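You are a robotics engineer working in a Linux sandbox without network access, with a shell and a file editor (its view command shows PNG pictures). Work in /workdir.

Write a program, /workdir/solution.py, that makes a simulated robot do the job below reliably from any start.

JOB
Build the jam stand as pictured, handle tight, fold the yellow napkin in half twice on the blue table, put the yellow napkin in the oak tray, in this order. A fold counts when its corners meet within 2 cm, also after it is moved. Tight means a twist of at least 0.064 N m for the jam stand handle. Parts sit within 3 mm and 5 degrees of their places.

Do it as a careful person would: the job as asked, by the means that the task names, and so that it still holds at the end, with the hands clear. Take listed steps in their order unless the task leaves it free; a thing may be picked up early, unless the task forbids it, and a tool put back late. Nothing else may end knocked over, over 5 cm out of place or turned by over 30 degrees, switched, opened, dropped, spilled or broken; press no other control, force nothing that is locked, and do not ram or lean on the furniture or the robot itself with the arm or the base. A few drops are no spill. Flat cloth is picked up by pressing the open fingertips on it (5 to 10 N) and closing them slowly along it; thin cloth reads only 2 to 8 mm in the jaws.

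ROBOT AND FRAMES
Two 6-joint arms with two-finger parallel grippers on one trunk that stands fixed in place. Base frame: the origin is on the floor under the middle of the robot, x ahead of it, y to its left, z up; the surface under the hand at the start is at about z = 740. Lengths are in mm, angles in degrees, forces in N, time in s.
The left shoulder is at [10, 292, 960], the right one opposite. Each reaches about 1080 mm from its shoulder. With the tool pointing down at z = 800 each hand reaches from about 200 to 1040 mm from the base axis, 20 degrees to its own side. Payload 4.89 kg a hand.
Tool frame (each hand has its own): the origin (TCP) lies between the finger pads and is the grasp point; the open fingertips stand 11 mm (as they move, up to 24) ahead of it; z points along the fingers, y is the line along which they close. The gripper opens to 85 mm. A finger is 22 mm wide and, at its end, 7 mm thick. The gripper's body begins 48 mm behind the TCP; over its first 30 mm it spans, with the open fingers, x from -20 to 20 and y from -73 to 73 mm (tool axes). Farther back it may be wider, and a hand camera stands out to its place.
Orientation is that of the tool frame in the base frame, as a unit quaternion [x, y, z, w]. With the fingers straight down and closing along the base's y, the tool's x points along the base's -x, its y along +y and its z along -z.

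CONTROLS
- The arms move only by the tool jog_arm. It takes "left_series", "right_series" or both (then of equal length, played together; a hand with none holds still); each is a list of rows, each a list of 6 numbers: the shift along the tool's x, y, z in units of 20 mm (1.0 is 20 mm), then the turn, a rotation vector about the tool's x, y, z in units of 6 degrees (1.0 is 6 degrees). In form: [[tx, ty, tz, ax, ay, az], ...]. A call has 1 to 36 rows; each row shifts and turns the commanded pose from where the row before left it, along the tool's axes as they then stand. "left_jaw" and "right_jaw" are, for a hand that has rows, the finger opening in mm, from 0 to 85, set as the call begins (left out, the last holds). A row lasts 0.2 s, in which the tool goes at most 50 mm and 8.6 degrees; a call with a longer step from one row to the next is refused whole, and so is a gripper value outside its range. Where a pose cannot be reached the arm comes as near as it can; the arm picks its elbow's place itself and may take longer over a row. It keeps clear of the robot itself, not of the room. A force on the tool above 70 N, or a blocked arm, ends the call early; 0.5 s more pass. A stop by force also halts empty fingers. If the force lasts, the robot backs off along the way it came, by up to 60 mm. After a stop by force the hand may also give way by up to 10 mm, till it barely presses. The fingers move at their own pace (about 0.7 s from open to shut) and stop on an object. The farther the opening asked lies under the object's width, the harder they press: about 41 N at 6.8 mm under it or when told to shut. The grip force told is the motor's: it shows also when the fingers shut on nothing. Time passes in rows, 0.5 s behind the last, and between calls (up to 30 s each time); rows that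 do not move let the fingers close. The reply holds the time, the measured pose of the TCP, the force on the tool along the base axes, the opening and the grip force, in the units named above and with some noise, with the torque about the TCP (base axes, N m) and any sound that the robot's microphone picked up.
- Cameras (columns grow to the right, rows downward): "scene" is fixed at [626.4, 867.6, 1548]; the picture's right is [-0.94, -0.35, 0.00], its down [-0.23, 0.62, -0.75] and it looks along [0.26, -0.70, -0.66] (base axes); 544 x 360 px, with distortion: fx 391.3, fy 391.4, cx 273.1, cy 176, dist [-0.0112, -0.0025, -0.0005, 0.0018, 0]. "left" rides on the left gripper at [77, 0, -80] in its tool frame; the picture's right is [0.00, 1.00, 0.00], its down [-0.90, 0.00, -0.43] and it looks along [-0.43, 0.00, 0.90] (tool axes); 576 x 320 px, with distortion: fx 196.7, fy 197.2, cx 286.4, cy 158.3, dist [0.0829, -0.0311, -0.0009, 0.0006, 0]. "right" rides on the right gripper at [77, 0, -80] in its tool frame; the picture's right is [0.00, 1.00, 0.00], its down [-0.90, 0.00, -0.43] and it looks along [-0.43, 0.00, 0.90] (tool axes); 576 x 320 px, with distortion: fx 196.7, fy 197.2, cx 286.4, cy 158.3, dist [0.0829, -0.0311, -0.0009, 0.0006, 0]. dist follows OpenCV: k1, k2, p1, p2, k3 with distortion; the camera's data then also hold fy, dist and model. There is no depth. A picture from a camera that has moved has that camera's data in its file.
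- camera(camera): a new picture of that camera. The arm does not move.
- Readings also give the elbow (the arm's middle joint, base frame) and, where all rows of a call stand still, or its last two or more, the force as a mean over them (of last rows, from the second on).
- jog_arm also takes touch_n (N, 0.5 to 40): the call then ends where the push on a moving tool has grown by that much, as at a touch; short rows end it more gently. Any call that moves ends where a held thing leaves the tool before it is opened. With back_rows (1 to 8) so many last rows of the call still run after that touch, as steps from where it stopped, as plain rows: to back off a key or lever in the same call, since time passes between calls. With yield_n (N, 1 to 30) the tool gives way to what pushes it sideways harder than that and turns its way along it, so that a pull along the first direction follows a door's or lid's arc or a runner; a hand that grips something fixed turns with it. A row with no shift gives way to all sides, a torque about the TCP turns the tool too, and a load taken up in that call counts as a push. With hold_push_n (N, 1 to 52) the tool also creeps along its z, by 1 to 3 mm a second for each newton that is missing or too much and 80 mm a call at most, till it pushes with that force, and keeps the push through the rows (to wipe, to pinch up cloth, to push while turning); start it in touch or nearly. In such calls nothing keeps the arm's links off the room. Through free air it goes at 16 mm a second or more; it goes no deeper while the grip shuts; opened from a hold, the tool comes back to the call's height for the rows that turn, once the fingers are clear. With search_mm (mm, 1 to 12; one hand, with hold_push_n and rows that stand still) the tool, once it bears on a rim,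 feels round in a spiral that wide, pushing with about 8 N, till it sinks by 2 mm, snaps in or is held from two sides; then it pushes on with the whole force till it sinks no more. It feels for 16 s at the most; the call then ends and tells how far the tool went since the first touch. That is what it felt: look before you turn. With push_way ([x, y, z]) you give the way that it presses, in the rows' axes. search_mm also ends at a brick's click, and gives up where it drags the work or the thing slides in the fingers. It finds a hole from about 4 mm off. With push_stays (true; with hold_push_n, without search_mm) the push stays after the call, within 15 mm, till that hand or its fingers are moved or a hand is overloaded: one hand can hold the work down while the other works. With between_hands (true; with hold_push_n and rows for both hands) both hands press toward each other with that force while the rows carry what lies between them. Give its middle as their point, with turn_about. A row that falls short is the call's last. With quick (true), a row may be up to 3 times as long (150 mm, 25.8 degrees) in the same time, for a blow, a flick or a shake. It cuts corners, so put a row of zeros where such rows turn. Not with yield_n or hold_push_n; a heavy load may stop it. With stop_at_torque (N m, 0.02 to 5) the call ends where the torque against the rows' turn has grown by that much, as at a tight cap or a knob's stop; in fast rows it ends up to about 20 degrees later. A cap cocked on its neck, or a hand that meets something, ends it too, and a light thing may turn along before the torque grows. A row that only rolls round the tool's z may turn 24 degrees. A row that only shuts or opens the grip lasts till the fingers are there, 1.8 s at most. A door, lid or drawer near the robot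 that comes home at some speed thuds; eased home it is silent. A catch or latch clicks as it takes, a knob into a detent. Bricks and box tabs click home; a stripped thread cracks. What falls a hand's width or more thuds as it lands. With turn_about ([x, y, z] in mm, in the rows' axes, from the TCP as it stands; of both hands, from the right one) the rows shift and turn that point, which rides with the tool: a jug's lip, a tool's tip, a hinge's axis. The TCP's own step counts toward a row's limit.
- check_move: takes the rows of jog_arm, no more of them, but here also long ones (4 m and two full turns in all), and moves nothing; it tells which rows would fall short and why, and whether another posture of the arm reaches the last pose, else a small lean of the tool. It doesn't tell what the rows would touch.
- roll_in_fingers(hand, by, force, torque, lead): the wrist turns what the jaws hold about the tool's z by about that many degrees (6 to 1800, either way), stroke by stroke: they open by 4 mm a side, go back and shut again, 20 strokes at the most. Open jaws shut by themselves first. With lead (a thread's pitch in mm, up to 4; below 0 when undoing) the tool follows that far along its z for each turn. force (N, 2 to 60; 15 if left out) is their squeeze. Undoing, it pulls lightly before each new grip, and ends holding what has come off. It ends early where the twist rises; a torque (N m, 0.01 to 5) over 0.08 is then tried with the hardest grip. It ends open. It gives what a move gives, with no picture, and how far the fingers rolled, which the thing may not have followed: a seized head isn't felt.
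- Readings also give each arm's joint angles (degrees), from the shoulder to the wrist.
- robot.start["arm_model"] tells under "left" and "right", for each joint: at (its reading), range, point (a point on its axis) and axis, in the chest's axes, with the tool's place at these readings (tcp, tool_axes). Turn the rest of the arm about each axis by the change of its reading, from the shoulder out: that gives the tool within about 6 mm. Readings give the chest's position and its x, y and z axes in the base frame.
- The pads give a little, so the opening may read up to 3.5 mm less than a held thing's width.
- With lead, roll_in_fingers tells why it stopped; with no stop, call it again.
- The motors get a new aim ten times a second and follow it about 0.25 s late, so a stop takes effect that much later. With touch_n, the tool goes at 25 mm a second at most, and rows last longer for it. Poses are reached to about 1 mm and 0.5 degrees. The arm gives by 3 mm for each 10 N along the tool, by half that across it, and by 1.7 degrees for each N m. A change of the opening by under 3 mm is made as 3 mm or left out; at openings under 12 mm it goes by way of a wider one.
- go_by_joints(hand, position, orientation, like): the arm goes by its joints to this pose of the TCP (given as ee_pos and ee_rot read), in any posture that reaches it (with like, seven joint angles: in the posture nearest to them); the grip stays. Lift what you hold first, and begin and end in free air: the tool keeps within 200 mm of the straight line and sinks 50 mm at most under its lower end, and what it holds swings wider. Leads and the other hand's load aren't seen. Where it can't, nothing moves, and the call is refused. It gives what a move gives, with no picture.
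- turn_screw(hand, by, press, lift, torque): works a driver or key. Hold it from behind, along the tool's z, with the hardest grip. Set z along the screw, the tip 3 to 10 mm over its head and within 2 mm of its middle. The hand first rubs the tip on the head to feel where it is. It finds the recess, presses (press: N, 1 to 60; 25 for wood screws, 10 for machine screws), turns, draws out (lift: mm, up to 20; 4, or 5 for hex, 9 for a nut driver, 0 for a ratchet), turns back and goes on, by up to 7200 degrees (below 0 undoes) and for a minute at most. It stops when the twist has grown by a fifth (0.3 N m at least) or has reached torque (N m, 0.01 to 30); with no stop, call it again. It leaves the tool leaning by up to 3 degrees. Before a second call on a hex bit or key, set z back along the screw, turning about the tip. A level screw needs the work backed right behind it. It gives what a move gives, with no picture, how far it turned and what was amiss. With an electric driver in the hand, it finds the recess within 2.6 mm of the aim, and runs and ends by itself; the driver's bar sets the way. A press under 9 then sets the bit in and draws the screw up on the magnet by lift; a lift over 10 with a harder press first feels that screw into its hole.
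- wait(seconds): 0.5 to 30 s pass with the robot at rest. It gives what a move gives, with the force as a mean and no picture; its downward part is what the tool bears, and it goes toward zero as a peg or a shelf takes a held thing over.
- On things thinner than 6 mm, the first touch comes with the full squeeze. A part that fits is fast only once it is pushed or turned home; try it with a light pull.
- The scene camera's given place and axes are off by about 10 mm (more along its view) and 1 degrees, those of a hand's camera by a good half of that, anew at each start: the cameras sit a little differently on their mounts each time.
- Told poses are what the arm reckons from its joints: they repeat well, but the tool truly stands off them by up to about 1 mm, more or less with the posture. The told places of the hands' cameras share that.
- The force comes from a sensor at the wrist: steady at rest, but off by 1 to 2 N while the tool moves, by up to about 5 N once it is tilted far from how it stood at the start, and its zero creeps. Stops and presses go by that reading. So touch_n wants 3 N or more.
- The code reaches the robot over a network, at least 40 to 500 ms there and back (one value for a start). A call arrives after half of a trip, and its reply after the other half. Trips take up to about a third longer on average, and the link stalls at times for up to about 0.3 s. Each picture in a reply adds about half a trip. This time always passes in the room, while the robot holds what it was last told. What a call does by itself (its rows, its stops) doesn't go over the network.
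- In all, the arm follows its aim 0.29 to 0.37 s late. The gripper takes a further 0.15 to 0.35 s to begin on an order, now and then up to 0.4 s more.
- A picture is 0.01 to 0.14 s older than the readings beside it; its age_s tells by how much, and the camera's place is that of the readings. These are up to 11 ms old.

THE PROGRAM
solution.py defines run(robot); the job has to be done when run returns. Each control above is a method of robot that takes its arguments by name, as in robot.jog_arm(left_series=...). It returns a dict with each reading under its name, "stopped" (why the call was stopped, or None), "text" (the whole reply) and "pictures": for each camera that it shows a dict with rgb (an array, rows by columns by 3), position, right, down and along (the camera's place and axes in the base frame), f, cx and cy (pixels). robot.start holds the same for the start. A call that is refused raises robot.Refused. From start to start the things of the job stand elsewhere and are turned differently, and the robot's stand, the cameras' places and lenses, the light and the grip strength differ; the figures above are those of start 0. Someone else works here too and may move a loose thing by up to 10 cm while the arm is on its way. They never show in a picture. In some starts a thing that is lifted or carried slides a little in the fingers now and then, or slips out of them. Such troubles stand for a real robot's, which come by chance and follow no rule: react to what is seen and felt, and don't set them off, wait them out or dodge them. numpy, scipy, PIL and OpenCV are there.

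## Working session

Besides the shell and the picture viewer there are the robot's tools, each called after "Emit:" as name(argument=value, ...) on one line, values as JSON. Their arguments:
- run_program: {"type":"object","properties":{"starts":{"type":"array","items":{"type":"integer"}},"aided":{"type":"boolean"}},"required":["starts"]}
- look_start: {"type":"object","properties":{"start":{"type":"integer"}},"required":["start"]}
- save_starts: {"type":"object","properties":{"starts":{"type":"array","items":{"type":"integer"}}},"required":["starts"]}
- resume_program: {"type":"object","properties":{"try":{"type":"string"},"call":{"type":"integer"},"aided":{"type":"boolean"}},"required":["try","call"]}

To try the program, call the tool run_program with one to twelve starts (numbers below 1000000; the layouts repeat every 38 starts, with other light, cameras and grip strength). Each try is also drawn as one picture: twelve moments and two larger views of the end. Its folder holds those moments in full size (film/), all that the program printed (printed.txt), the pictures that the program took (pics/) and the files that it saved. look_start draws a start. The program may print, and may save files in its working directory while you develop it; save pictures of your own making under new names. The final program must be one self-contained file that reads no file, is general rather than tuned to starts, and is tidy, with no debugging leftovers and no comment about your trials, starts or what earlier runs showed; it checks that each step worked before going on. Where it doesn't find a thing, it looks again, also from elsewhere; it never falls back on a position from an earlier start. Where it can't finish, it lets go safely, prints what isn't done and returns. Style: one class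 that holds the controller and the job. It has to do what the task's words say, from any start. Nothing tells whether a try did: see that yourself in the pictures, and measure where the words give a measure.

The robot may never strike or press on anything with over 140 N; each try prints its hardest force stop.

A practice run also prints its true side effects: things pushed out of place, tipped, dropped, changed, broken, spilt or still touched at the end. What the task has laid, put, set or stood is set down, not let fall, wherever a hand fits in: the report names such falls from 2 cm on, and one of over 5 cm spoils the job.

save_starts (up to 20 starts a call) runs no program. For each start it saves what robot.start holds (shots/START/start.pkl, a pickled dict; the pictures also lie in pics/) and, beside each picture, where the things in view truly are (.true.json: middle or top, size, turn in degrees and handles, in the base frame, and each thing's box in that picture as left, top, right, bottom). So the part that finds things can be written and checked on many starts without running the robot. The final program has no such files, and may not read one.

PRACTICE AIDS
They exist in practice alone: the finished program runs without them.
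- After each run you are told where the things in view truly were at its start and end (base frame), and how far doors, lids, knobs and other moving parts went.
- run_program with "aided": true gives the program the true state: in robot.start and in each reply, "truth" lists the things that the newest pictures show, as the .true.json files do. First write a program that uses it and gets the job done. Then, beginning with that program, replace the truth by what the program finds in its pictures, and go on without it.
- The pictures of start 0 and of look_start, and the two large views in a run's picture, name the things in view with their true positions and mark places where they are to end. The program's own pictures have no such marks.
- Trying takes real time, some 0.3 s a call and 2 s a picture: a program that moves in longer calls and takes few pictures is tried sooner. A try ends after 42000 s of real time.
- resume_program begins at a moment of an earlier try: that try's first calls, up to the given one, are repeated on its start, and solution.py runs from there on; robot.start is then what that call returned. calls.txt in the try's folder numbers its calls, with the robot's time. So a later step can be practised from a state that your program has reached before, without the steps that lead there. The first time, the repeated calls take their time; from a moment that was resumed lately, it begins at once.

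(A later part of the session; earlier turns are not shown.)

```bash
cd /workdir; cat src/e_stand.py
```

```text
    # ---- Taking and setting parts ----

    def grip(self, name, foot, axes, width, source):
        """Shuts the right hand on a part and notes how the part sits in it."""
        self.stay(['right'], jaw=max(width - 11, 0))
        if abs(self.width('right') - width) > 3:
            raise self.Hitch(f'the {name} is not in the jaws')
        p, R = self.pose('right')
        self.held = SimpleNamespace(name=name, foot=(foot - p) @ R * (1, 0, 1), axes=R.T @ axes,
                                    width=width, source=source, taken=(p, R))
        if source != 'block':
            self.loose[source].sort(key=lambda place: apart(place, p))
            del self.loose[source][0]

    def check_held(self):
        if abs(self.width('right') - self.held.width) > 3.5:
            raise self.Hitch(f'the {self.held.name} has slipped out')

    def release(self):
        """Opens the right hand and draws it back from the part."""
        held, self.held = self.held, None
        self.stay(['right'], jaw=held.width + 14)
        p, R = self.aim['right']
        self.go('right', p - 60 * (R[:, 2] if R[2, 2] > -0.8 else -UP), step=20)

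    def take_standing(self, name, yaws, source, offset=(0, 0, 0), slant=np.eye(3)):
        """Takes a standing part from above, with whichever of the yaws leaves the hand most room."""
        height, opening, width = GRIPS[name]
        index = int(np.argmin([place[0] for place in self.loose[source]]))
        before = shifted(self.loose[source][index], offset)
        grip = before[:3] + height * slant[:, 2]
        for lean in range(0, 40, 3):
            tool = ry(-lean) @ DOWN
            choices = [slant @ rz(yaw) for yaw in yaws
                       if self.reaches('right', np.r_[grip[:2], max(960, grip[2] + 150)], slant @ rz(yaw) @ tool, 8)]
            if choices:
                break
        else:
            raise self.Hitch(f'the {name} is out of reach')
        room = self.room([(grip, axes @ tool) for axes in choices], opening, but=before)
        axes = choices[np.argmax(np.minimum(room, 14) - np.arange(len(choices)) / 10)]
        self.travel(grip + 60 * UP, axes @ tool, jaw=opening)
        place = shifted(self.confirm(source, index), offset)
        axes = rz(wrap(place[3] - before[3], 180)) @ axes
        self.come_down(place[:3] + (height + lean / 6) * axes[:, 2], axes @ tool, opening)
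        self.grip(name, place[:3], axes, width, source)
        self.go('right', self.aim['right'][0] + 22 * axes[:, 2], step=8)

    def come_down(self, p, R, opening):
        """Lowers the open right hand round a standing part."""
        if self.move({'right': [(p + 52 * UP, R), (p, R)]}, opening, step=5, touch_n=6):
            raise self.Hitch('the fingers met something on their way down')

    def lying_grip(self, name, place):
        """The best way to take a lying part. It is direct if the part can be stood up in that grip."""
        part, plans = LYING[name], []
        along = rz(place[3]) @ ry(-part.slope)[:, 0]
        point = place[:3] + part.height * UP + (part.grip - part.middle) * along
        for roll in range(-44, 45, 2):
            down = spin(along, roll) @ unit(along * along[2] - UP)
            axes = np.c_[down, np.cross(along, down), along]
            for pitch, flip in [(part.pitch, 0)] + [(pitch, flip) for pitch in (63, 76, 90, 104, 117) for flip in (0, 180)]:
                R, direct = axes @ ry(-pitch) @ DOWN @ rz(flip), (pitch, flip) == (part.pitch, 0)
                cost = abs(roll) + (40 * (abs(roll) > 26) if direct else 22 + abs(pitch - 90) / 3 + askew(R, self.aim['right'][1]) / 20)
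                plans.append(SimpleNamespace(point=point, R=R, axes=axes, roll=roll, direct=direct, cost=cost))
        room = np.min([self.room([(point - back * plan.R[:, 2], plan.R) for plan in plans], part.width + 11, but=place)
                       for back in (15, 55, 95)], 0)
        for k in np.argsort([plan.cost for plan in plans] + 8 * np.maximum(4 - room, 0)):
            if all(self.reaches('right', point - back * plans[k].R[:, 2], plans[k].R, 12) for back in (15, 95)):
                return plans[k]
        raise self.Hitch(f'the {name} is out of reach')

    def take_lying(self, name):
        """Takes a lying part so that it can be stood up. Where that can't be done as it lies,
        lays it down anew, nearer by and across the arm, and tells so by returning False."""
        source, part = 'lying ' + name, LYING[name]
        plan = self.lying_grip(name, self.loose[source][0])
        for _ in range(3):
            self.travel(plan.point - 95 * plan.R[:, 2], plan.R, jaw=max(60, part.width + 20))
            plan = self.lying_grip(name, self.confirm(source))
            if askew(plan.R, self.aim['right'][1]) < 25:
                break
        else:
            raise self.Hitch(f'the {name} does not lie still')
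        point, R, axes = plan.point, plan.R, plan.axes
        self.move({'right': [(point - 85 * R[:, 2], R), (point - (40 + part.width / 2) * R[:, 2], R)]},
                  jaw=1.1 * part.width + 10, step=15)
        self.go('right', point - 8 * R[:, 2], R, step=2.5, touch_n=4)
        if abs(plan.roll) > 14:
            self.stay(['right'], jaw=part.width + 4)
            self.go('right', point - 8 * R[:, 2], R, step=2, touch_n=3)
        p, R = self.pose('right')
        x, z = np.linalg.solve(np.array([UP, axes[:, 2]]) @ R[:, ::2], [point[2] - p[2], (point - p) @ axes[:, 2]])
        if z > self.tip(part.width) + 2:
            raise self.Hitch(f'the fingers did not get round the {name}')
        turn = wrap(-90 - self.loose[source][0][3], 360)
        self.grip(name, p + R @ (x, 0, z) - part.grip * axes[:, 2], R @ plan.R.T @ axes, part.width, source)
        self.go('right', p - 50 * R[:, 2], R, step=15)
        if not plan.direct:
            self.put_aside([rz(turn + more) @ R for more in (0, -30, 30, -60, 60, -90, 90, 180)])
        return plan.direct

    def put_aside(self, turns):
        """Sets the held part down where the table is free, with the hand in the first of some turns that will do."""
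        spots = []
        for rank, R in enumerate(turns):
            z = TABLE - np.vstack(self.held_bodies(np.zeros(3), R))[:, 2].min()
            next_grip = R @ self.held.axes @ ry(-LYING[self.held.name].pitch) @ DOWN
            points = np.mgrid[740:1010:20, -540:-200:25, z:z + 1].reshape(3, -1).T
            rooms = np.min([self.room([(p, S) for p in points], self.held.width + 14) for S in (R, next_grip)], 0)
            spots += [(min(room, 22) - apart(p, self.aim['right'][0]) / 25 - 6 * rank, p, R, next_grip) for p, room in zip(points, rooms)]
        p, R = next(((p, R) for _, p, R, S in sorted(spots, key=lambda spot: -spot[0])
                     if self.reaches('right', p + 40 * UP, R) and self.reaches('right', p - 60 * S[:, 2] - (25, 0, 0), S)), self.held.taken)
        self.travel(p + 25 * UP, R)
        if self.touch_down(p, R, 18, 10) > 8:
            raise self.Hitch(f'the {self.held.name} does not come down on its foot')
        self.release()

    def holding_at(self, place, yaw):
        """The pose of the right hand that stands the held part upright at a place."""
        R = rz(yaw) @ self.held.axes.T
        return place[:3] - R @ self.held.foot, R

    def bring(self, offset, yaw, hover):
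        """Carries the held part to above its seat, looks at the base again and gives the pose that seats it."""
        self.check_held()
        for _ in range(2):
            base = self.loose['base'][0]
            p, R = self.holding_at(shifted(base, offset), base[3] + yaw)
            self.travel(p + hover, R)
            self.check_held()
            try:
                base = self.confirm('base')
                return self.holding_at(shifted(base, offset), base[3] + yaw)
            except self.Hitch:
                self.find_base_again()
        raise self.Hitch('the base does not stay in its place')

    def find_base_again(self):
        """Looks for the base from higher up, with the held part out of the way."""
        old = self.loose['base'][0]
        p, R = self.aim['right']
        self.go('right', self.raised('right', p, R, 1000))
        for shift in ((110, 0), (110, -100), (110, 100), (190, 0)):
            self.travel(np.r_[old[:2] + shift, 1020], DOWN)
            found = self.search(self.look('right'), 'base', old, 150)
            if found:
                self.loose['base'] = [found[0][2]]
                return
        raise self.Hitch('the base is not found')

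    def touch_down(self, p, R, above, below):
        """Lowers the right hand past a pose until it bears on something. Tells how far above the pose that is."""
        start = self.aim['right'][0]
        self.move({'right': [(np.r_[start[:2], max(start[2], p[2] + above)], None), (p + above * UP, R)]}, step=12)
        self.go('right', p - below * UP, R, step=2, touch_n=5)
        self.check_held()
        return self.pose('right')[0][2] - p[2]

    @staticmethod
    def likeliest(pokes, depth):
        """Where a seat most likely is, from the spots at which a part came down and the heights at which it stopped.

        A part drops in within less than a millimetre of its seat's middle, and dips a little within about two.
        """
        spots = np.mgrid[-8:8.1:0.2, -8:8.1:0.2].transpose(1, 2, 0)
        belief, rim = (1 + (spots ** 2).sum(2) / 5) ** -2.5, max(0.9 * depth, pokes[:, 2].max())
        for poke in pokes:
            off = np.linalg.norm(spots - poke[:2], axis=2)
            enters, dips = (1 / (1 + np.exp((off - reach) / blur)) for reach, blur in ((0.7, 0.12), (1.9, 0.35)))
            if poke[2] < rim - 0.78 * depth:
                belief *= enters + 0.001
            else:
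                belief *= (1 - 0.95 * enters) * (dips + 0.02 if poke[2] < rim - 1 else 1 - 0.75 * dips)
        return spots.reshape(-1, 2)[gaussian_filter(belief, 2.5).argmax()]

    def seat(self, p, R):
        """Lowers the held part into its seat, feeling round for that as long as it lands on the rim."""
        depth, foot = DEPTHS[self.held.name], p + R @ self.held.foot
        spot, above, pokes = np.zeros(2), depth + 8, np.zeros((0, 3))
        for _ in range(18):
            height = self.touch_down(p + np.r_[spot, 0], R, above, 8)
            at, S = self.pose('right')
            slid = height - pokes[:, 2].max(initial=-depth)
            if slid > 2.5 and height - slid > 0.8 * depth and len(pokes) > 1:
                pokes[:, 2] += slid
            pokes = np.vstack([pokes, np.r_[(at + S @ self.held.foot - foot)[:2], height]])
            if height < max(0.45 * depth, pokes[:, 2].max() - 0.78 * depth):
                return
            spot = self.likeliest(pokes, depth)
            above = max(pokes[:, 2].max() + 2.5, pokes[:, 2].min() + depth * (pokes[:, 2].min() < 0.75 * depth) + 1.5)
        raise self.Hitch(f'the {self.held.name} does not go into its seat')

    def put_back(self):
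        """Sets down what the right hand still holds, where it was taken."""
        if self.held and abs(self.width('right') - self.held.width) < 3.5:
            p, R = self.held.taken
            self.travel(p + 30 * UP, R)
            if self.held.source == 'block':
                self.seat(p, R)
            else:
                self.touch_down(p, R, 22, 6)
            self.release()

    def withdraw(self, hand):
        """Lets go of whatever a hand touches, and takes it up and away."""
        self.stay([hand], jaw=min(self.width(hand) + 14, 85))
        p, R = self.aim[hand]
        p = p - 40 * R[:, 2] + 10 * UP
        with suppress(self.Hitch):
            self.move({hand: [(p, R), (self.raised(hand, p, R, 1000), R)]}, step=25)
        p, R = self.park(hand)[0]
        self.send(self.robot.go_by_joints, [hand], hand=hand, position=p.tolist(),
                  orientation=Rotation.from_matrix(R).as_quat().tolist(), like=list(self.robot.start[hand + '_joint angles']))

    def recover(self):
        """Frees both hands after a hitch and forgets where the loose parts were."""
        with suppress(self.Hitch):
            self.put_back()
        self.held = None
        for hand in HANDS:
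            if np.linalg.norm(self.aim[hand][0] - self.park(hand)[0][0]) > 10:
                with suppress(self.Hitch):
                    self.withdraw(hand)
        self.loose = {form: [] for form in self.loose}

    # ---- The jam stand ----

    def stand_handle(self):
        """Stands the handle on the start of the stud's thread."""
        if self.take_lying('handle'):
            p, R = self.bring((0, 0, BASE_TOP + THREAD), 5 - self.loose['base'][0][3], (-12, 0, 32))
            error = self.touch_down(p + (0, 14, -THREAD), R, 14, 12)
            self.seat(p + error * UP, R)
            self.release()
            self.riders['base'].append(SEATS['base'][0])

    def tighten_handle(self):
        """Screws the handle down by its knob while the left hand holds the base."""
        base = self.loose['base'][0]
        self.travel(base[:3] + 215 * UP, rz(30) @ DOWN, jaw=85)
        base = self.confirm('base')
        R = rz(-55) @ ry(-40) @ DOWN @ rz(-90)
        spot = shifted(base, (0, 50, RECESS_FLOOR))[:3]
        self.move({'left': [((600, 60, 980), rz(20) @ DOWN), self.by_tips(spot + 90 * UP - 50 * R[:, 2], R),
                            self.by_tips(spot + 22 * UP, R)]}, jaw=0)
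        self.go('left', *self.by_tips(spot - 5 * UP, R), step=3, touch_n=4)
        self.stay(['left'], hold_push_n=12, push_stays=True, push_way=(-UP @ R).tolist())
        self.go('right', base[:3] + (BASE_TOP + THREAD + KNOB_AT - 3) * UP, jaw=45, step=20)
        self.stay(['right'], jaw=25)
        if self.width('right') < 26:
            self.riders['base'].clear()
            raise self.Hitch('the handle is not standing on its stud')
        for _ in range(2):
            self.send(self.robot.roll_in_fingers, ['right'], hand='right', by=1440, force=15, torque=0.1, lead=1.0)
            if self.reply['stopped']:
                break
        if 'rose to the torque' not in (self.reply['stopped'] or ''):
            raise self.Hitch('the handle does not get tight')
        self.tight = True
        self.go('right', self.aim['right'][0] + 60 * UP, jaw=50, step=20)
        p = self.aim['left'][0]
        self.move({'left': [(p + 40 * UP, R), (p + 90 * UP - 50 * R[:, 2], R), ((600, 60, 980), rz(20) @ DOWN)] + self.park('left')})

    def fit_part(self, name, offset):
        """Takes a pot, a lid or a spoon and sets it into its seat. A pot that has fallen over is only stood up."""
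        if name == 'spoon' and self.riders['block']:
            yaw, rider = 0, min(self.riders['block'])
            slant, turned = self.stance('block', rider[1])
            self.take_standing(name, [self.loose['block'][0][3] + turned], 'block', rider[1], slant)
            self.riders['block'].remove(rider)
        elif name == 'spoon':
            yaw = -self.loose['base'][0][3]
            if offset[0] > 0:
                raise self.Hitch('a fallen spoon can not be brought into the far hole')
            if not self.take_lying(name):
                return
        elif self.loose[name]:
            yaw = -90 * np.sign(offset[1])
            self.take_standing(name, yaw / 6 * np.array([3, 4, 2, 5, 1, 6, 0, -1, -2, -3, -4, -5, -6]), name)
        else:
            if self.take_lying(name):
                self.put_aside([rz(yaw) @ self.held.axes.T for yaw in (0, -25, 25)])
            return
        self.seat(*self.bring(offset, yaw, (DEPTHS[name] + 22) * UP))
        self.release()
        if name == 'spoon':
            self.straighten_spoon(offset)
        self.note_seated(self.look('right'), 'base', (name, offset))

    def straighten_spoon(self, offset):
        """Turns a seated spoon in its hole until its bowl is in line with the base."""
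        height, opening, width = GRIPS['spoon']
        for _ in range(3):
            off = self.stance('base', offset)[1]
            if not 0 < abs(off) < 34:
                return
            due = shifted(self.loose['base'][0], offset)
            grip, turned = due[:3] + height * UP, rz(due[3] + np.clip(off, -28, 28)) @ DOWN
            self.travel(grip + 60 * UP, turned, jaw=opening)
            self.come_down(grip, turned, opening)
            self.stay(['right'], jaw=width - 4)
            self.go('right', grip, rz(-off) @ turned)
            self.stay(['right'], jaw=opening)
            self.go('right', grip + 60 * UP, step=20)

    def build_stand(self):
        """Looks at the parts and does the next step of the leaflet, until every part is seen in its seat."""
        self.calibrate('right')
        hitches = 0
        for _ in range(32):
            try:
                self.survey(first=max(hitches - 1, 0))
                empty = [seat for seat in SEATS['base'] if seat not in self.riders['base']]
                if not empty:
                    return
                if empty[0][0] == 'handle':
                    self.stand_handle()
                elif not self.tight:
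                    self.tighten_handle()
                else:
                    self.fit_part(*empty[0])
                hitches = 0
            except self.Hitch:
                hitches += 1
                if hitches == len(LOOKOUTS):
                    raise
                self.recover()
        raise self.Hitch('its parts do not come together')
```

```bash
cd /workdir; cat src/f_napkin.py src/g_run.py src/z_end.py; cat dev/build.sh dev/probe.py
```

```text
    # ---- The napkin ----

    def find_table_edge(self, views):
        """The x of the table's near edge, from the views that were taken above the table."""
        points = self.grid((600, self.napkin.centre[1]), 150, TABLE, 0.5)[:, ::20]
        edges = []
        for view in views:
            blue, seen = self.sample(view, view.colours['table'], points)
            rise = gaussian_filter1d(blue, 4, axis=0, order=1)
            found = [points[i, j, 0] for j, i in enumerate(rise[:450].argmax(0))
                     if seen[max(i - 12, 0):i + 12, j].all() and rise[i, j] > 0.05]
            if len(found) > 8 and view.eye[0] > np.median(found) + 10:
                edges.append(np.median(found))
        if not edges:
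            raise self.Hitch('the edge of the table is not found')
        return np.median(edges)

    def look_at_napkin(self, hand, centre, z=TABLE + 2):
        """The folded napkin, seen from above; from a second place too if it is not all in sight."""
        views = []
        for shift, distance in (((0, 0, 0), 300), ((60, 40 * SIDE[hand], 0), 330)):
            self.go(hand, *self.overlook(hand, np.r_[centre[:2], TABLE] + shift, distance), jaw=85)
            views.append(self.look(hand))
            napkin = self.cloth(views, centre, z)
            if napkin is not None and napkin.whole:
                break
        if napkin is None:
            raise self.Hitch('the napkin is not found')
        return napkin

    def hems(self, napkin, point, yaw):
        """How far from a point the napkin's right and left hem are, along a line that is turned by yaw from y."""
        along, across = ((napkin.points - point[:2]) @ rz(yaw)[:2, :2]).T if napkin else np.zeros((2, 0))
        near = across[abs(along) < 10]
        if len(near) < 200:
            raise self.Hitch('the napkin is not where it should be')
        low, high = np.percentile(near, [2, 98])
        return low - (high - low) / 48, high + (high - low) / 48

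    def pinch_up(self, points, turns):
        """Pinches flat cloth with each hand: gathers it while pressing on it, then shuts on it firmly."""
        hands = HANDS
        for force in (8, 10, 10):
            self.move({hand: [self.by_tips(points[hand] + height * UP, turns[hand], PINCH) for height in (70, 4)]
                       for hand in hands}, jaw=PINCH, step=30)
            self.stay(hands, rows=4, hold_push_n=force)
            self.stay(hands, jaw=7, rows=4, hold_push_n=force)
            self.stay(hands, jaw=0, rows=2)
            self.move({hand: [self.by_tips(points[hand] + 16 * UP, turns[hand])] for hand in hands}, step=8)
            hands = [hand for hand in hands if self.width(hand) < 0.8]
            if not hands:
                return
        raise self.Hitch('the napkin can not be pinched up')

    def take_at_edge(self, y, R, least):
        """Shuts the left hand, from below and above, on all the layers that hang over the table's edge.

        The lower finger first feels for the side of the table, so that it can come up close beside it.
        """
        def lower_tip(x, z):
            return self.by_tips(np.array([x, y, TABLE + z]) + 31 * np.sign(R[2, 1]) * R[:, 1], R, 62)

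        rim = self.table_edge - 11 * abs(R[0, 0])
        self.move({'left': [lower_tip(rim - 57, 18), lower_tip(rim - 42, -23), lower_tip(rim - 5, -23)]}, jaw=62, step=30)
        if self.go('left', *lower_tip(rim + 5, -23), step=1.5, touch_n=3):
            rim = (self.pose('left')[0] - lower_tip(0, -23)[0])[0]
        for gap in (EDGE_GAP, 1):
            self.move({'left': [lower_tip(rim - gap, -23), lower_tip(rim - gap, -14)]})
            self.go('left', *self.by_tips((rim - gap, y, TABLE + 3), R), jaw=0, step=4)
            self.stay(['left'], rows=1)
            if self.width('left') >= least:
                return
            self.stay(['left'], jaw=30)
            self.move({'left': [lower_tip(rim - 57, 18), lower_tip(rim - 42, -23)]}, jaw=62, step=30)
        raise self.Hitch('the corners of the napkin are not all in the jaws')

    def fold_once(self):
        """Lifts the napkin by its middle line and lays it down doubled, its corners just over the table's edge."""
        views = self.calibrate('left')
        self.napkin = self.cloth(views, self.aim['left'][0])
        self.table_edge = self.find_table_edge(views)
        turns = {hand: rz(-SIDE[hand] * 90) @ DOWN for hand in HANDS}

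        def both(x, y, z, yaw=0, tilt=0):
            return {hand: self.by_tips((x, y, TABLE + z) + SIDE[hand] * half * rz(yaw)[:, 1], rz(yaw) @ ry(tilt) @ turns[hand])
                    for hand in HANDS}

        for _ in range(3):
            napkin, half = self.napkin, self.napkin.size[1] / 2 - INSET
            self.move({hand: [both(*napkin.centre[:2], 190, napkin.yaw)[hand]] for hand in HANDS}, jaw=85)
            views = [self.look(hand) for hand in HANDS]
            self.napkin = self.cloth(views, napkin.centre)
            if self.napkin is None:
                raise self.Hitch('the napkin is not found')
            if apart(self.napkin.centre, napkin.centre) < 5 and abs(self.napkin.yaw - napkin.yaw) < 1.2:
                break
        else:
            raise self.Hitch('the napkin does not lie still')
        centre, yaw = (self.napkin.centre + napkin.centre) / 2, napkin.yaw
        edge, hang = self.table_edge, napkin.size[0] / 2 - GATHER
        left, right = (self.hems(self.cloth([view], centre), centre, yaw)[side] for view, side in zip(views, (1, 0)))
        (x, y, _), half = centre + (left + right) / 2 * rz(yaw)[:, 1], (left - right) / 2 - PINCH_INSET
        self.pinch_up({hand: np.array([x, y, TABLE]) + SIDE[hand] * half * rz(yaw)[:, 1] for hand in HANDS},
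                      {hand: rz(yaw) @ turns[hand] for hand in HANDS})
        crest = edge - OVERHANG + hang
        for way, step in (([(x, y, hang + 25, yaw), (edge - 27, y, hang + 25)], 25),
                          ([(edge - 27, y, hang - 66), (edge + 23, y, hang - 81, 0, 7), (crest - 76, y, 44, 0, 20),
                            (crest, y, 9, 0, 25)], 15)):
            self.move({hand: [both(*stop)[hand] for stop in way] for hand in HANDS}, step=step)
            if min(map(self.width, HANDS)) < 0.8:
                raise self.Hitch('the napkin has slipped out')
        self.crest = np.array([[crest, y - half], [crest, y + half]])
        self.stay(['left'], jaw=25)
        p, R = self.aim['left']
        self.move({'left': [(p - 25 * R[:, 2] + 10 * UP, R), (p + 90 * UP, R)]}, step=30)
        self.napkin = self.look_at_napkin('left', (edge + 80, y + 60))
        if self.napkin.size.min() > 0.62 * napkin.size[0]:
            raise self.Hitch('the napkin does not lie doubled')

    def fold_again(self):
        """Turns the right half over onto the left: the left hand leads its corners, the right hand its crease."""
        right, left = self.hems(self.napkin, (self.table_edge + 16, 0), 0)
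        start, span, width = right + INSET, left - right - 2 * INSET + 4, self.crest[1, 1] - self.crest[0, 1] - 2
        level, upright = ry(-70) @ rz(-90) @ DOWN, rz(90) @ DOWN
        self.move({'left': [((640, right + 280, 880), ry(-30) @ rz(-60) @ DOWN),
                            ((560, right + 210, 830), ry(-60) @ rz(-90) @ DOWN)]}, jaw=62)
        self.take_at_edge(start, level, 0.8)
        ways = {hand: [] for hand in HANDS}
        for k in range(1, 17):
            angle = 180 * k / 16
            done, bulge = k / 32 + (1 - np.cos(np.radians(angle))) / 4, np.sin(np.radians(angle))
            z = TABLE + min(200 * np.sqrt(done * (1 - done)) if done < 0.5 else 100, 0.6 * (1 - done) * span)
            ways['left'].append(self.by_tips((self.table_edge - 2 + 2 * done, start + span * done, z + 3 + 11 * done), level @ rz(-angle)))
            ways['right'].append(self.by_tips(np.r_[self.crest[0] + (-10 * min(1, k / 3) - 17 * bulge, width * done), z + 9 + 14 * bulge],
                                              spin((1, -1, 0), 12 * done) @ ry(25 * max(0, 1 - k / 5)) @ rz(-angle) @ upright))
        self.move(ways, step=20)
        for hand, opening, way in (('left', 14, ((-35, 0, 0), (-50, 0, 60))), ('right', 22, ((0, 0, 30), (-40, -60, 100)))):
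            self.stay([hand], jaw=opening)
            self.move({hand: [(self.aim[hand][0] + shift, None) for shift in way]}, step=15)
        self.napkin = self.look_at_napkin('right', (self.table_edge + 80, left - 110))
        if self.napkin.size.max() > 0.65 * (left - right):
            raise self.Hitch('the napkin does not lie in quarters')

    def find_tray(self):
        """The tray as the right hand sees it from the side, where it is out of the left hand's way."""
        for x, y, roll in ((850, 400, 42), (950, 400, 42), (750, 400, 42), (850, 300, 32)):
            self.go('right', *self.overlook('right', (x, y, TABLE), 560, roll), jaw=85)
            found = self.search(self.look('right'), 'tray', (x, y), 250)
            if found:
                return found[0][2]
        raise self.Hitch('the tray is not found')

    def lay_in_tray(self):
        """Takes all four corners together, draws the napkin over the rim and lays it out in the tray."""
        y = self.hems(self.napkin, (self.table_edge + 16, 0), 0)[1] - 2 - INSET
        R = self.aim['left'][1]
        self.find_tray()
        self.go('left', (530, y, 820), R, jaw=50)
        self.take_at_edge(y, R, 2.3)
        raised, start = ry(-45) @ rz(90) @ DOWN, np.array([self.table_edge - 27, y, TABLE])
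        self.move({'left': [self.by_tips(start + (0, 15, 30), raised), self.by_tips(start + (0, 60, 70), rz(-30) @ raised)]}, step=15)
        tray = self.find_tray()
        corner, way_in, yaw = shifted(tray, (66, 66, 5))[:3], rz(45 + tray[3])[:, 0], tray[3]
        lean = next((lean for lean in range(0, 45, 2) if self.reaches('left', corner + 32 * UP, ry(-lean) @ rz(yaw) @ DOWN, 38)), 45)
        R = ry(-lean) @ rz(yaw) @ DOWN
        self.move({'left': [self.by_tips(corner - back * way_in + height * UP, R)
                            for back, height in ((170, 66), (90, 30), (0, 8))]}, step=15)
        self.go('left', *self.by_tips(corner + 11 * UP, R, 14), jaw=14)
        self.stay(['left'], rows=2)
        self.move({'left': [self.by_tips(corner + shift - 30 * R[:, 2], R, 20) for shift in (11 * UP + 8 * way_in, 90 * UP)]}, step=15)
        self.move({'right': self.park('right')})
        self.napkin = self.look_at_napkin('left', tray, TABLE + 8)
        if apart(self.napkin.centre, tray) > 50 or self.napkin.size.max() > 240:
            raise self.Hitch('the napkin does not lie folded inside the tray')
        self.move({'left': self.park('left')})

    # ---- The whole job ----

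    def do(self):
        steps = {'building the jam stand': self.build_stand, 'the first fold': self.fold_once,
                 'the second fold': self.fold_again, 'laying the napkin in the tray': self.lay_in_tray}
        for done, step in enumerate(steps.values()):
            try:
                step()
            except self.Hitch as hitch:
                self.recover()
                print(f'Not done: {", ".join(list(steps)[done:])} ({hitch}).')
                return
        print('The jam stand is built, and the napkin lies folded in the tray.')

def run(robot):
    Job(robot).do()
#!/bin/bash
cd /workdir
if [ "$1" = final ]; then cat src/*.py > solution.py; else cat src/[a-y]_*.py dev/probe.py > solution.py; fi
python -m py_compile solution.py && wc -l solution.py


# ======== development probe ========
import pickle, traceback, sys, copy
np.set_printoptions(precision=1, suppress=True, linewidth=220)
LOG = open('log.txt', 'w', buffering=1)
def log(*a): print(*a, file=LOG)
NAMES = dict(base='jam stand base', block='spoon block', lid='jam pot lid', marmalade='marmalade pot', raspberry='raspberry jam pot', handle='jam stand handle', tray='napkin tray', spoon='jam spoon')
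NAMES.update({'lying ' + k: v for k, v in NAMES.items()})
def callers():
    f, out = sys._getframe(2), []
    while f:
        if f.f_code.co_name not in ('send', 'jog', 'move', 'go', 'stay', 'persist', 'do', 'run', 'build_stand', '<listcomp>', 'look') and isinstance(f.f_locals.get('self'), Job): out.append(f.f_code.co_name)
        f = f.f_back
    out = [x for i, x in enumerate(out) if i == 0 or x != out[i-1]]
    return '<'.join(out[:3])
class Probe(Job):
    n = 0; truth = []; calls = 0
    def send(self, control, hands, **a):
        self.calls += 1
        try: Job.send(self, control, hands, **a)
        except self.Hitch as e: self.calls -= 1; log('REFUSED', callers(), e); raise
        l = self.reply
        extra = [x for x in l['text'].split('\n') if not x.startswith(('left_', 'right_', 'chest', 'time_s', 'left joints', 'right joints', 'stopped'))]
        for h in hands:
            log(self.calls, h[0].upper(), l['time_s'], callers(), l[h+'_ee_pos'], 'F', l.get(h+'_mean force', l[h+'_force']), 'w', l[h+'_width'], l[h+'_gripper_force'], (l['stopped'] or '').replace('\n', ' ')[:110], extra or '')
    def look(self, hand):
        got = self.robot.camera(camera=hand); self.calls += 1; self.truth = got.get('truth') or []
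        d = dict(got['pictures'][hand]); d['reply'] = {k: v for k, v in self.reply.items() if k != 'pictures'}; d['truth'] = self.truth
        view = self.make_view(hand, got['pictures'][hand])
        d['state'] = copy.deepcopy({k: getattr(self, k) for k in ('mounting', 'blue', 'loose', 'riders', 'held', 'table_edge')})
        pickle.dump(d, open('p%03d_%s_%s.pkl' % (self.calls, hand, callers().replace('<', '-')), 'wb'))
        log(self.calls, 'LOOK', hand, callers())
        for t in self.truth:
            if t['name'] == 'yellow napkin' and self.table_edge:
                c = np.array(t['own_corners']); log('   NAP spread %.0f' % max(np.linalg.norm(a-b) for a in c for b in c), 'AD %.0f BC %.0f' % (np.linalg.norm(c[0]-c[3]), np.linalg.norm(c[1]-c[2])), c.astype(int).tolist(), t['top_z'])
        return view
    def true(self, name, place):
        T = [t for t in self.truth if t['name'] == NAMES[name]]
        if not T: return ''
        t = min(T, key=lambda t: apart(t.get('centre', t.get('top')), place))
        return 'off %s yaw %.1f z %s tilt %s' % (place[:2] - t.get('centre', t.get('top'))[:2], wrap(place[3] - t['yaw'] - 90, 90 if name == 'tray' else 180), t.get('foot_top_z'), t.get('tilt'))
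    def refine(self, view, name, guess, **o):
        r = Job.refine(self, view, name, guess, **o)
        if sys._getframe(1).f_code.co_name != 'search' and 'survey' not in callers().split('<')[0]: log('   FIT', name, r[0], 'moved', r[0] - guess, 'sight %.2f match %.2f' % r[1:], self.true(name, r[0]))
        return r
    def survey(self, **a):
        v = Job.survey(self, **a)
        for n, ps in self.loose.items():
            for p in ps: log('   AT', n, p, self.true(n, p))
        return v
    def cloth(self, *a, **k):
        r = Job.cloth(self, *a, **k); log('   CLOTH', r and (r.centre, round(r.yaw, 1), r.size, r.whole)); return r
    def solve_mounting(self, *a):
        r = Job.solve_mounting(self, *a); log('   MOUNT', r); return r
    def touch_down(self, *a, **k):
        r = Job.touch_down(self, *a, **k); log('   TOUCH %.1f' % r); return r
    def note_seated(self, view, carrier, seat):
        Job.note_seated(self, view, carrier, seat); log('   SITS', carrier, seat, seat in self.riders[carrier])
    def find_tray(self):
        r = Job.find_tray(self); log('   TRAY', r, self.true('tray', r)); return r
    def lying_grip(self, name, place):
        r = Job.lying_grip(self, name, place); log('   PLAN', name, place, r.direct, r.roll, round(r.cost)); return r
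    def recover(self):
        log('HITCH', repr(sys.exc_info()[1])); Job.recover(self)
def run(robot):
    j = Probe(robot)
    try: j.do()
    except Exception: log('FAILED', traceback.format_exc()); print(traceback.format_exc()[-600:])
    log('END', j.reply['time_s'])
```

```bash
cd /workdir; cat dev/x5.py; echo ------; cat dev/inj1.py; echo ------; cat dev/x3.py; echo -----; cat dev/lg.sh; ls runs | tail -30; cat dev/ed.py
```

```text
class Exp(Probe):
    def move(self, ways, *a, **k):
        if len(ways) == 2 and len(ways['left']) == 16:
            for n in range(0, 16, 4):
                Probe.move(self, {h: w[n:n+4] for h, w in ways.items()}, *a, **k)
                if n in (4, 12): self.look('right')
            return
        return Probe.move(self, ways, *a, **k)
def run(robot):
    d = pickle.load(open('/workdir/runs/023_start20/p051_right_look_at_napkin-fold_again.pkl','rb'))
    d40 = pickle.load(open('/workdir/runs/023_start20/p040_left_look_at_napkin-fold_once.pkl','rb'))
    class R:
        start = dict(pickle.load(open('/workdir/shots/20/start.pkl','rb')), **{k: v for k, v in robot.start.items()})
        def __getattr__(s, k): return getattr(robot, k)
    j = Exp(R())
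    for k, v in d['state'].items(): setattr(j, k, v)
    keep = j.reply; j.reply = d40['reply']; j.napkin = j.cloth([j.make_view('left', d40)], (683, 85)); j.reply = keep
    j.crest = np.array([[749.2, -134.4], [749.2, 184.3]])
    try:
        j.fold_again()
    except j.Hitch as e: log(e)
------
# dev only: seat the spoons with a deliberate yaw error
class Inj(Probe):
    def bring(self, offset, yaw, hover):
        if self.held.name == 'spoon':
            d = self.rng.choice([0, 0, 6, -6, 10, -10, 20, -20]); log('INJECT spoon yaw', d); yaw += d
        return Probe.bring(self, offset, yaw, hover)
def run(robot):
    j = Inj(robot); j.rng = np.random.default_rng(int(abs(sum(robot.start['right_ee_pos'])) * 10) + int(robot.start['pictures']['scene']['rgb'].sum() % 1000))
    try: j.do()
    except Exception: log('FAILED', traceback.format_exc()); print(traceback.format_exc()[-600:])
    log('END', j.reply['time_s'])
------
class Exp(Probe):
    def build_stand(self):
        v = VARS[which(self.robot)]; log('VAR', v); globals().update(v)
        self.calibrate('right')
    def pinch_up(self, points, turns):
        Job.pinch_up(self, points, turns)
        mid=np.array([835.25,24.25,0]); ex=unit([354.5,43.5,0]); ey=np.array([-ex[1],ex[0],0])
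        log('GOT', [(round((points[h] - mid) @ ex, 1), round((points[h] - mid) @ ey, 1), self.width(h)) for h in HANDS], round(self.table_edge, 1))
def run(robot):
    j = Exp(robot)
    try: j.do()
    except Exception: log('FAILED', traceback.format_exc()); print(traceback.format_exc()[-300:])
    log('END', j.reply['time_s'])
-----
#!/bin/bash
# compact log: lg.sh RUN START
grep -vE "^   (AT|SITS)|withdraw|^[0-9]+ LOOK|travel<survey" /workdir/runs/$1_start$2/log.txt | sed -e 's/; the commanded pose.*//' -e 's/stopped in row/stop/' -e 's/the force on the tool changed by as much as was asked/T/' -e 's/touch_down<seat<fit_part/td/' -e 's/<fit_part//' -e 's/(right hand)//' -e 's/ moved \[[^]]*\]//' -e 's/ R [0-9.]* / /' | tr -s ' ' | cut -c1-150
032_start1016
032_start1017
032_start1018
032_start1019
032_start1020
032_start1021
033_start2000
033_start2001
033_start2002
033_start2003
033_start2004
033_start2005
033_start2006
033_start2007
033_start2008
033_start2009
033_start2010
033_start2011
034_start2012
034_start2013
034_start2014
034_start2015
034_start2016
034_start2017
034_start2018
034_start2019
034_start2020
034_start2021
034_start2022
034_start2023
def sub(f,a,b):
    import glob
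    f=glob.glob('/workdir/src/'+f+'*')[0]
    s=open(f).read(); assert s.count(a)==1,(f,a,s.count(a)); open(f,'w').write(s.replace(a,b))
```

```bash
cd /workdir; tail -45 runs/034_start2017/log.txt | cut -c1-230; ls runs/034_start2017; tail -30 runs/034_start2017/calls.txt | cut -c1-200
```

```text
   CLOTH (array([681.5,  26.9, 742. ]), np.float64(-0.0), array([159.6, 350.9]), np.True_)
200 L 521.3 fold_again [560.5, 59.2, 830.1] F [0.2, -0.4, 0.2] w 62.4 0.0  
201 L 524.5 take_at_edge<fold_again [590.0, -135.8, 752.8] F [-0.2, -0.5, 0.1] w 62.4 0.0  
202 L 526.4 take_at_edge<fold_again [594.8, -135.7, 752.5] F [-1.0, -0.2, 0.2] w 62.4 0.0 stopped in row 6 (left hand): the force on the tool changed by as much as was asked; the commanded pose now li 
203 L 527.8 take_at_edge<fold_again [592.1, -134.8, 761.5] F [0.2, -0.9, -0.9] w 62.4 0.0  
204 L 529.8 take_at_edge<fold_again [576.5, -135.4, 751.2] F [2.5, -0.8, 0.4] w 2.0 36.0  
205 L 530.8 take_at_edge<fold_again [576.4, -135.5, 751.1] F [2.91, -0.67, 0.55] w 2.0 36.2  
206 L 538.4 fold_again [576.0, 193.1, 762.7] F [0.2, -1.3, 0.1] w 2.0 36.0  
206 R 538.4 fold_again [732.5, 183.8, 770.6] F [-0.8, -1.9, 4.4] w 2.0 35.6  
207 L 540.2 fold_again [575.9, 193.0, 762.8] F [0.23, -1.21, 0.09] w 14.0 0.1  
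208 L 542.8 fold_again [526.2, 193.1, 822.8] F [-0.2, -0.5, -0.6] w 14.0 0.0  
209 R 545.0 fold_again [732.4, 184.1, 771.3] F [-0.56, -0.82, 1.37] w 21.8 0.1  
210 R 548.1 fold_again [692.1, 123.3, 869.5] F [-0.3, -0.3, 0.0] w 21.8 0.0  
211 R 551.5 look_at_napkin<fold_again [732.3, 94.9, 954.3] F [0.1, -0.3, 0.4] w 85.0 0.0  
212 LOOK right look_at_napkin<fold_again
   CLOTH (array([677.8, 121.2, 742. ]), np.float64(-0.0), array([152.1, 177.7]), np.True_)
213 R 554.2 find_tray<lay_in_tray [816.7, 82.6, 1091.9] F [-0.7, 1.9, 0.7] w 85.0 0.1  
214 LOOK right find_tray<lay_in_tray
   TRAY [939.7 375.6 740.   -1.3] 
215 L 556.5 lay_in_tray [530.1, 194.4, 820.1] F [-0.3, -0.9, 0.3] w 49.9 0.0  
216 L 558.5 take_at_edge<lay_in_tray [589.8, 193.5, 752.3] F [-0.8, -1.1, -0.3] w 62.0 0.1  
217 L 560.5 take_at_edge<lay_in_tray [594.4, 193.3, 752.0] F [-1.5, -0.9, -0.9] w 62.4 0.9 stopped in row 6 (left hand): the force on the tool changed by as much as was asked; the commanded pose now li 
218 L 561.9 take_at_edge<lay_in_tray [592.1, 194.0, 761.6] F [-0.3, -0.6, -0.4] w 62.0 0.1  
219 L 563.9 take_at_edge<lay_in_tray [575.4, 194.2, 751.2] F [0.4, -0.8, -0.4] w 2.7 35.7  
220 L 564.9 take_at_edge<lay_in_tray [575.4, 194.2, 751.3] F [0.32, -0.8, -0.22] w 2.7 35.8  
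221 L 567.7 lay_in_tray [558.7, 261.7, 828.0] F [-0.4, -1.4, -0.3] w 2.7 35.8  
222 R 569.0 find_tray<lay_in_tray [816.1, 83.7, 1091.7] F [-0.4, 1.3, 0.7] w 85.0 0.1  
223 LOOK right find_tray<lay_in_tray
   TRAY [939.7 376.1 740.   -1.1] 
224 L 577.5 lay_in_tray [999.5, 442.0, 776.6] F [-2.0, -2.7, 3.2] w 2.7 35.7  
225 L 579.4 lay_in_tray [1000.0, 441.1, 776.7] F [-0.7, -1.6, -0.4] w 14.0 0.1  
226 L 580.6 lay_in_tray [1000.0, 441.1, 776.7] F [-0.76, -1.61, -0.43] w 14.0 0.1  
227 L 583.5 lay_in_tray [989.8, 440.2, 886.2] F [-1.1, -1.2, -1.0] w 14.0 0.0  
228 R 586.9 lay_in_tray [580.1, -329.7, 1038.5] F [-0.3, 0.1, 0.4] w 85.0 0.1  
229 L 589.3 look_at_napkin<lay_in_tray [944.4, 376.4, 959.9] F [-0.5, -1.4, -0.5] w 84.6 0.1  
230 LOOK left look_at_napkin<lay_in_tray
   CLOTH (array([936.8, 430.3, 748. ]), np.float64(-27.4), array([167.7, 175. ]), np.False_)
231 L 591.3 look_at_napkin<lay_in_tray [961.4, 416.4, 985.8] F [-0.6, -1.7, -0.7] w 84.6 0.2  
232 LOOK left look_at_napkin<lay_in_tray
   CLOTH (array([936.5, 429.6, 748. ]), np.float64(-27.2), array([167.9, 173.3]), np.False_)
HITCH Hitch('the napkin does not lie folded inside the tray')
233 L 593.2 withdraw<recover [961.5, 416.4, 985.8] F [-0.87, -1.66, -0.79] w 84.6 0.1  
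234 L 594.8 withdraw<recover [950.4, 416.3, 1034.0] F [-0.84, -1.33, -0.62] w 84.6 0.2  
235 L 597.0 withdraw<recover [579.9, 329.4, 1040.0] F [-0.4, -1.4, -0.3] w 84.6 0.0  
END 597.0
calls.txt
film
film.png
log.txt
p002_right_calibrate.pkl
p004_right_calibrate.pkl
p006_right_calibrate.pkl
p008_right_calibrate.pkl
p010_right_calibrate.pkl
p012_right_calibrate.pkl
p015_right_survey.pkl
p017_right_confirm-take_lying-stand_handle.pkl
p023_right_confirm-bring-stand_handle.pkl
p031_right_survey.pkl
p033_right_confirm-tighten_handle.pkl
p043_right_survey.pkl
p045_right_confirm-take_standing-fit_part.pkl
p050_right_confirm-bring-fit_part.pkl
p057_right_fit_part.pkl
p059_right_survey.pkl
p061_right_confirm-take_standing-fit_part.pkl
p070_right_survey.pkl
p072_right_survey.pkl
p074_right_confirm-take_standing-fit_part.pkl
p083_right_survey.pkl
p085_right_survey.pkl
p087_right_confirm-take_standing-fit_part.pkl
p092_right_confirm-bring-fit_part.pkl
p097_right_fit_part.pkl
p099_right_survey.pkl
p101_right_confirm-take_standing-fit_part.pkl
p106_right_survey.pkl
p108_right_survey.pkl
p110_right_confirm-take_standing-fit_part.pkl
p115_right_confirm-bring-fit_part.pkl
p120_right_fit_part.pkl
p122_right_survey.pkl
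p124_right_confirm-take_standing-fit_part.pkl
p129_right_confirm-bring-fit_part.pkl
p134_right_fit_part.pkl
p136_right_survey.pkl
p138_right_stance-fit_part.pkl
p140_right_confirm-take_standing-fit_part.pkl
p145_right_confirm-bring-fit_part.pkl
p151_right_stance-straighten_spoon-fit_part.pkl
p152_right_fit_part.pkl
p154_right_survey.pkl
p156_right_stance-fit_part.pkl
p158_right_confirm-take_standing-fit_part.pkl
p163_right_confirm-bring-fit_part.pkl
p169_right_stance-straighten_spoon-fit_part.pkl
p170_right_fit_part.pkl
p172_right_survey.pkl
p174_left_calibrate-fold_once.pkl
p176_left_calibrate-fold_once.pkl
p178_left_calibrate-fold_once.pkl
p180_left_calibrate-fold_once.pkl
p182_left_calibrate-fold_once.pkl
p184_left_calibrate-fold_once.pkl
p187_left_fold_once.pkl
p188_right_fold_once.pkl
p199_left_look_at_napkin-fold_once.pkl
p212_right_look_at_napkin-fold_again.pkl
p214_right_find_tray-lay_in_tray.pkl
p223_right_find_tray-lay_in_tray.pkl
p230_left_look_at_napkin-lay_in_tray.pkl
p232_left_look_at_napkin-lay_in_tray.pkl
pics
printed.txt
solution.py
206 538.4 s jog_arm
207 540.2 s jog_arm
208 542.8 s jog_arm
209 545.0 s jog_arm
210 548.1 s jog_arm
211 551.5 s jog_arm
212 551.6 s camera
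213 554.2 s jog_arm
214 554.3 s camera
215 556.5 s jog_arm
216 558.5 s jog_arm
217 560.5 s jog_arm
218 561.9 s jog_arm
219 563.9 s jog_arm
220 564.9 s jog_arm
221 567.7 s jog_arm
222 569.0 s jog_arm
223 569.1 s camera
224 577.5 s jog_arm
225 579.4 s jog_arm
226 580.6 s jog_arm
227 583.5 s jog_arm
228 586.9 s jog_arm
229 589.3 s jog_arm
230 589.4 s camera
231 591.3 s jog_arm
232 591.4 s camera
233 593.2 s jog_arm
234 594.8 s jog_arm
235 597.0 s go_by_joints
```

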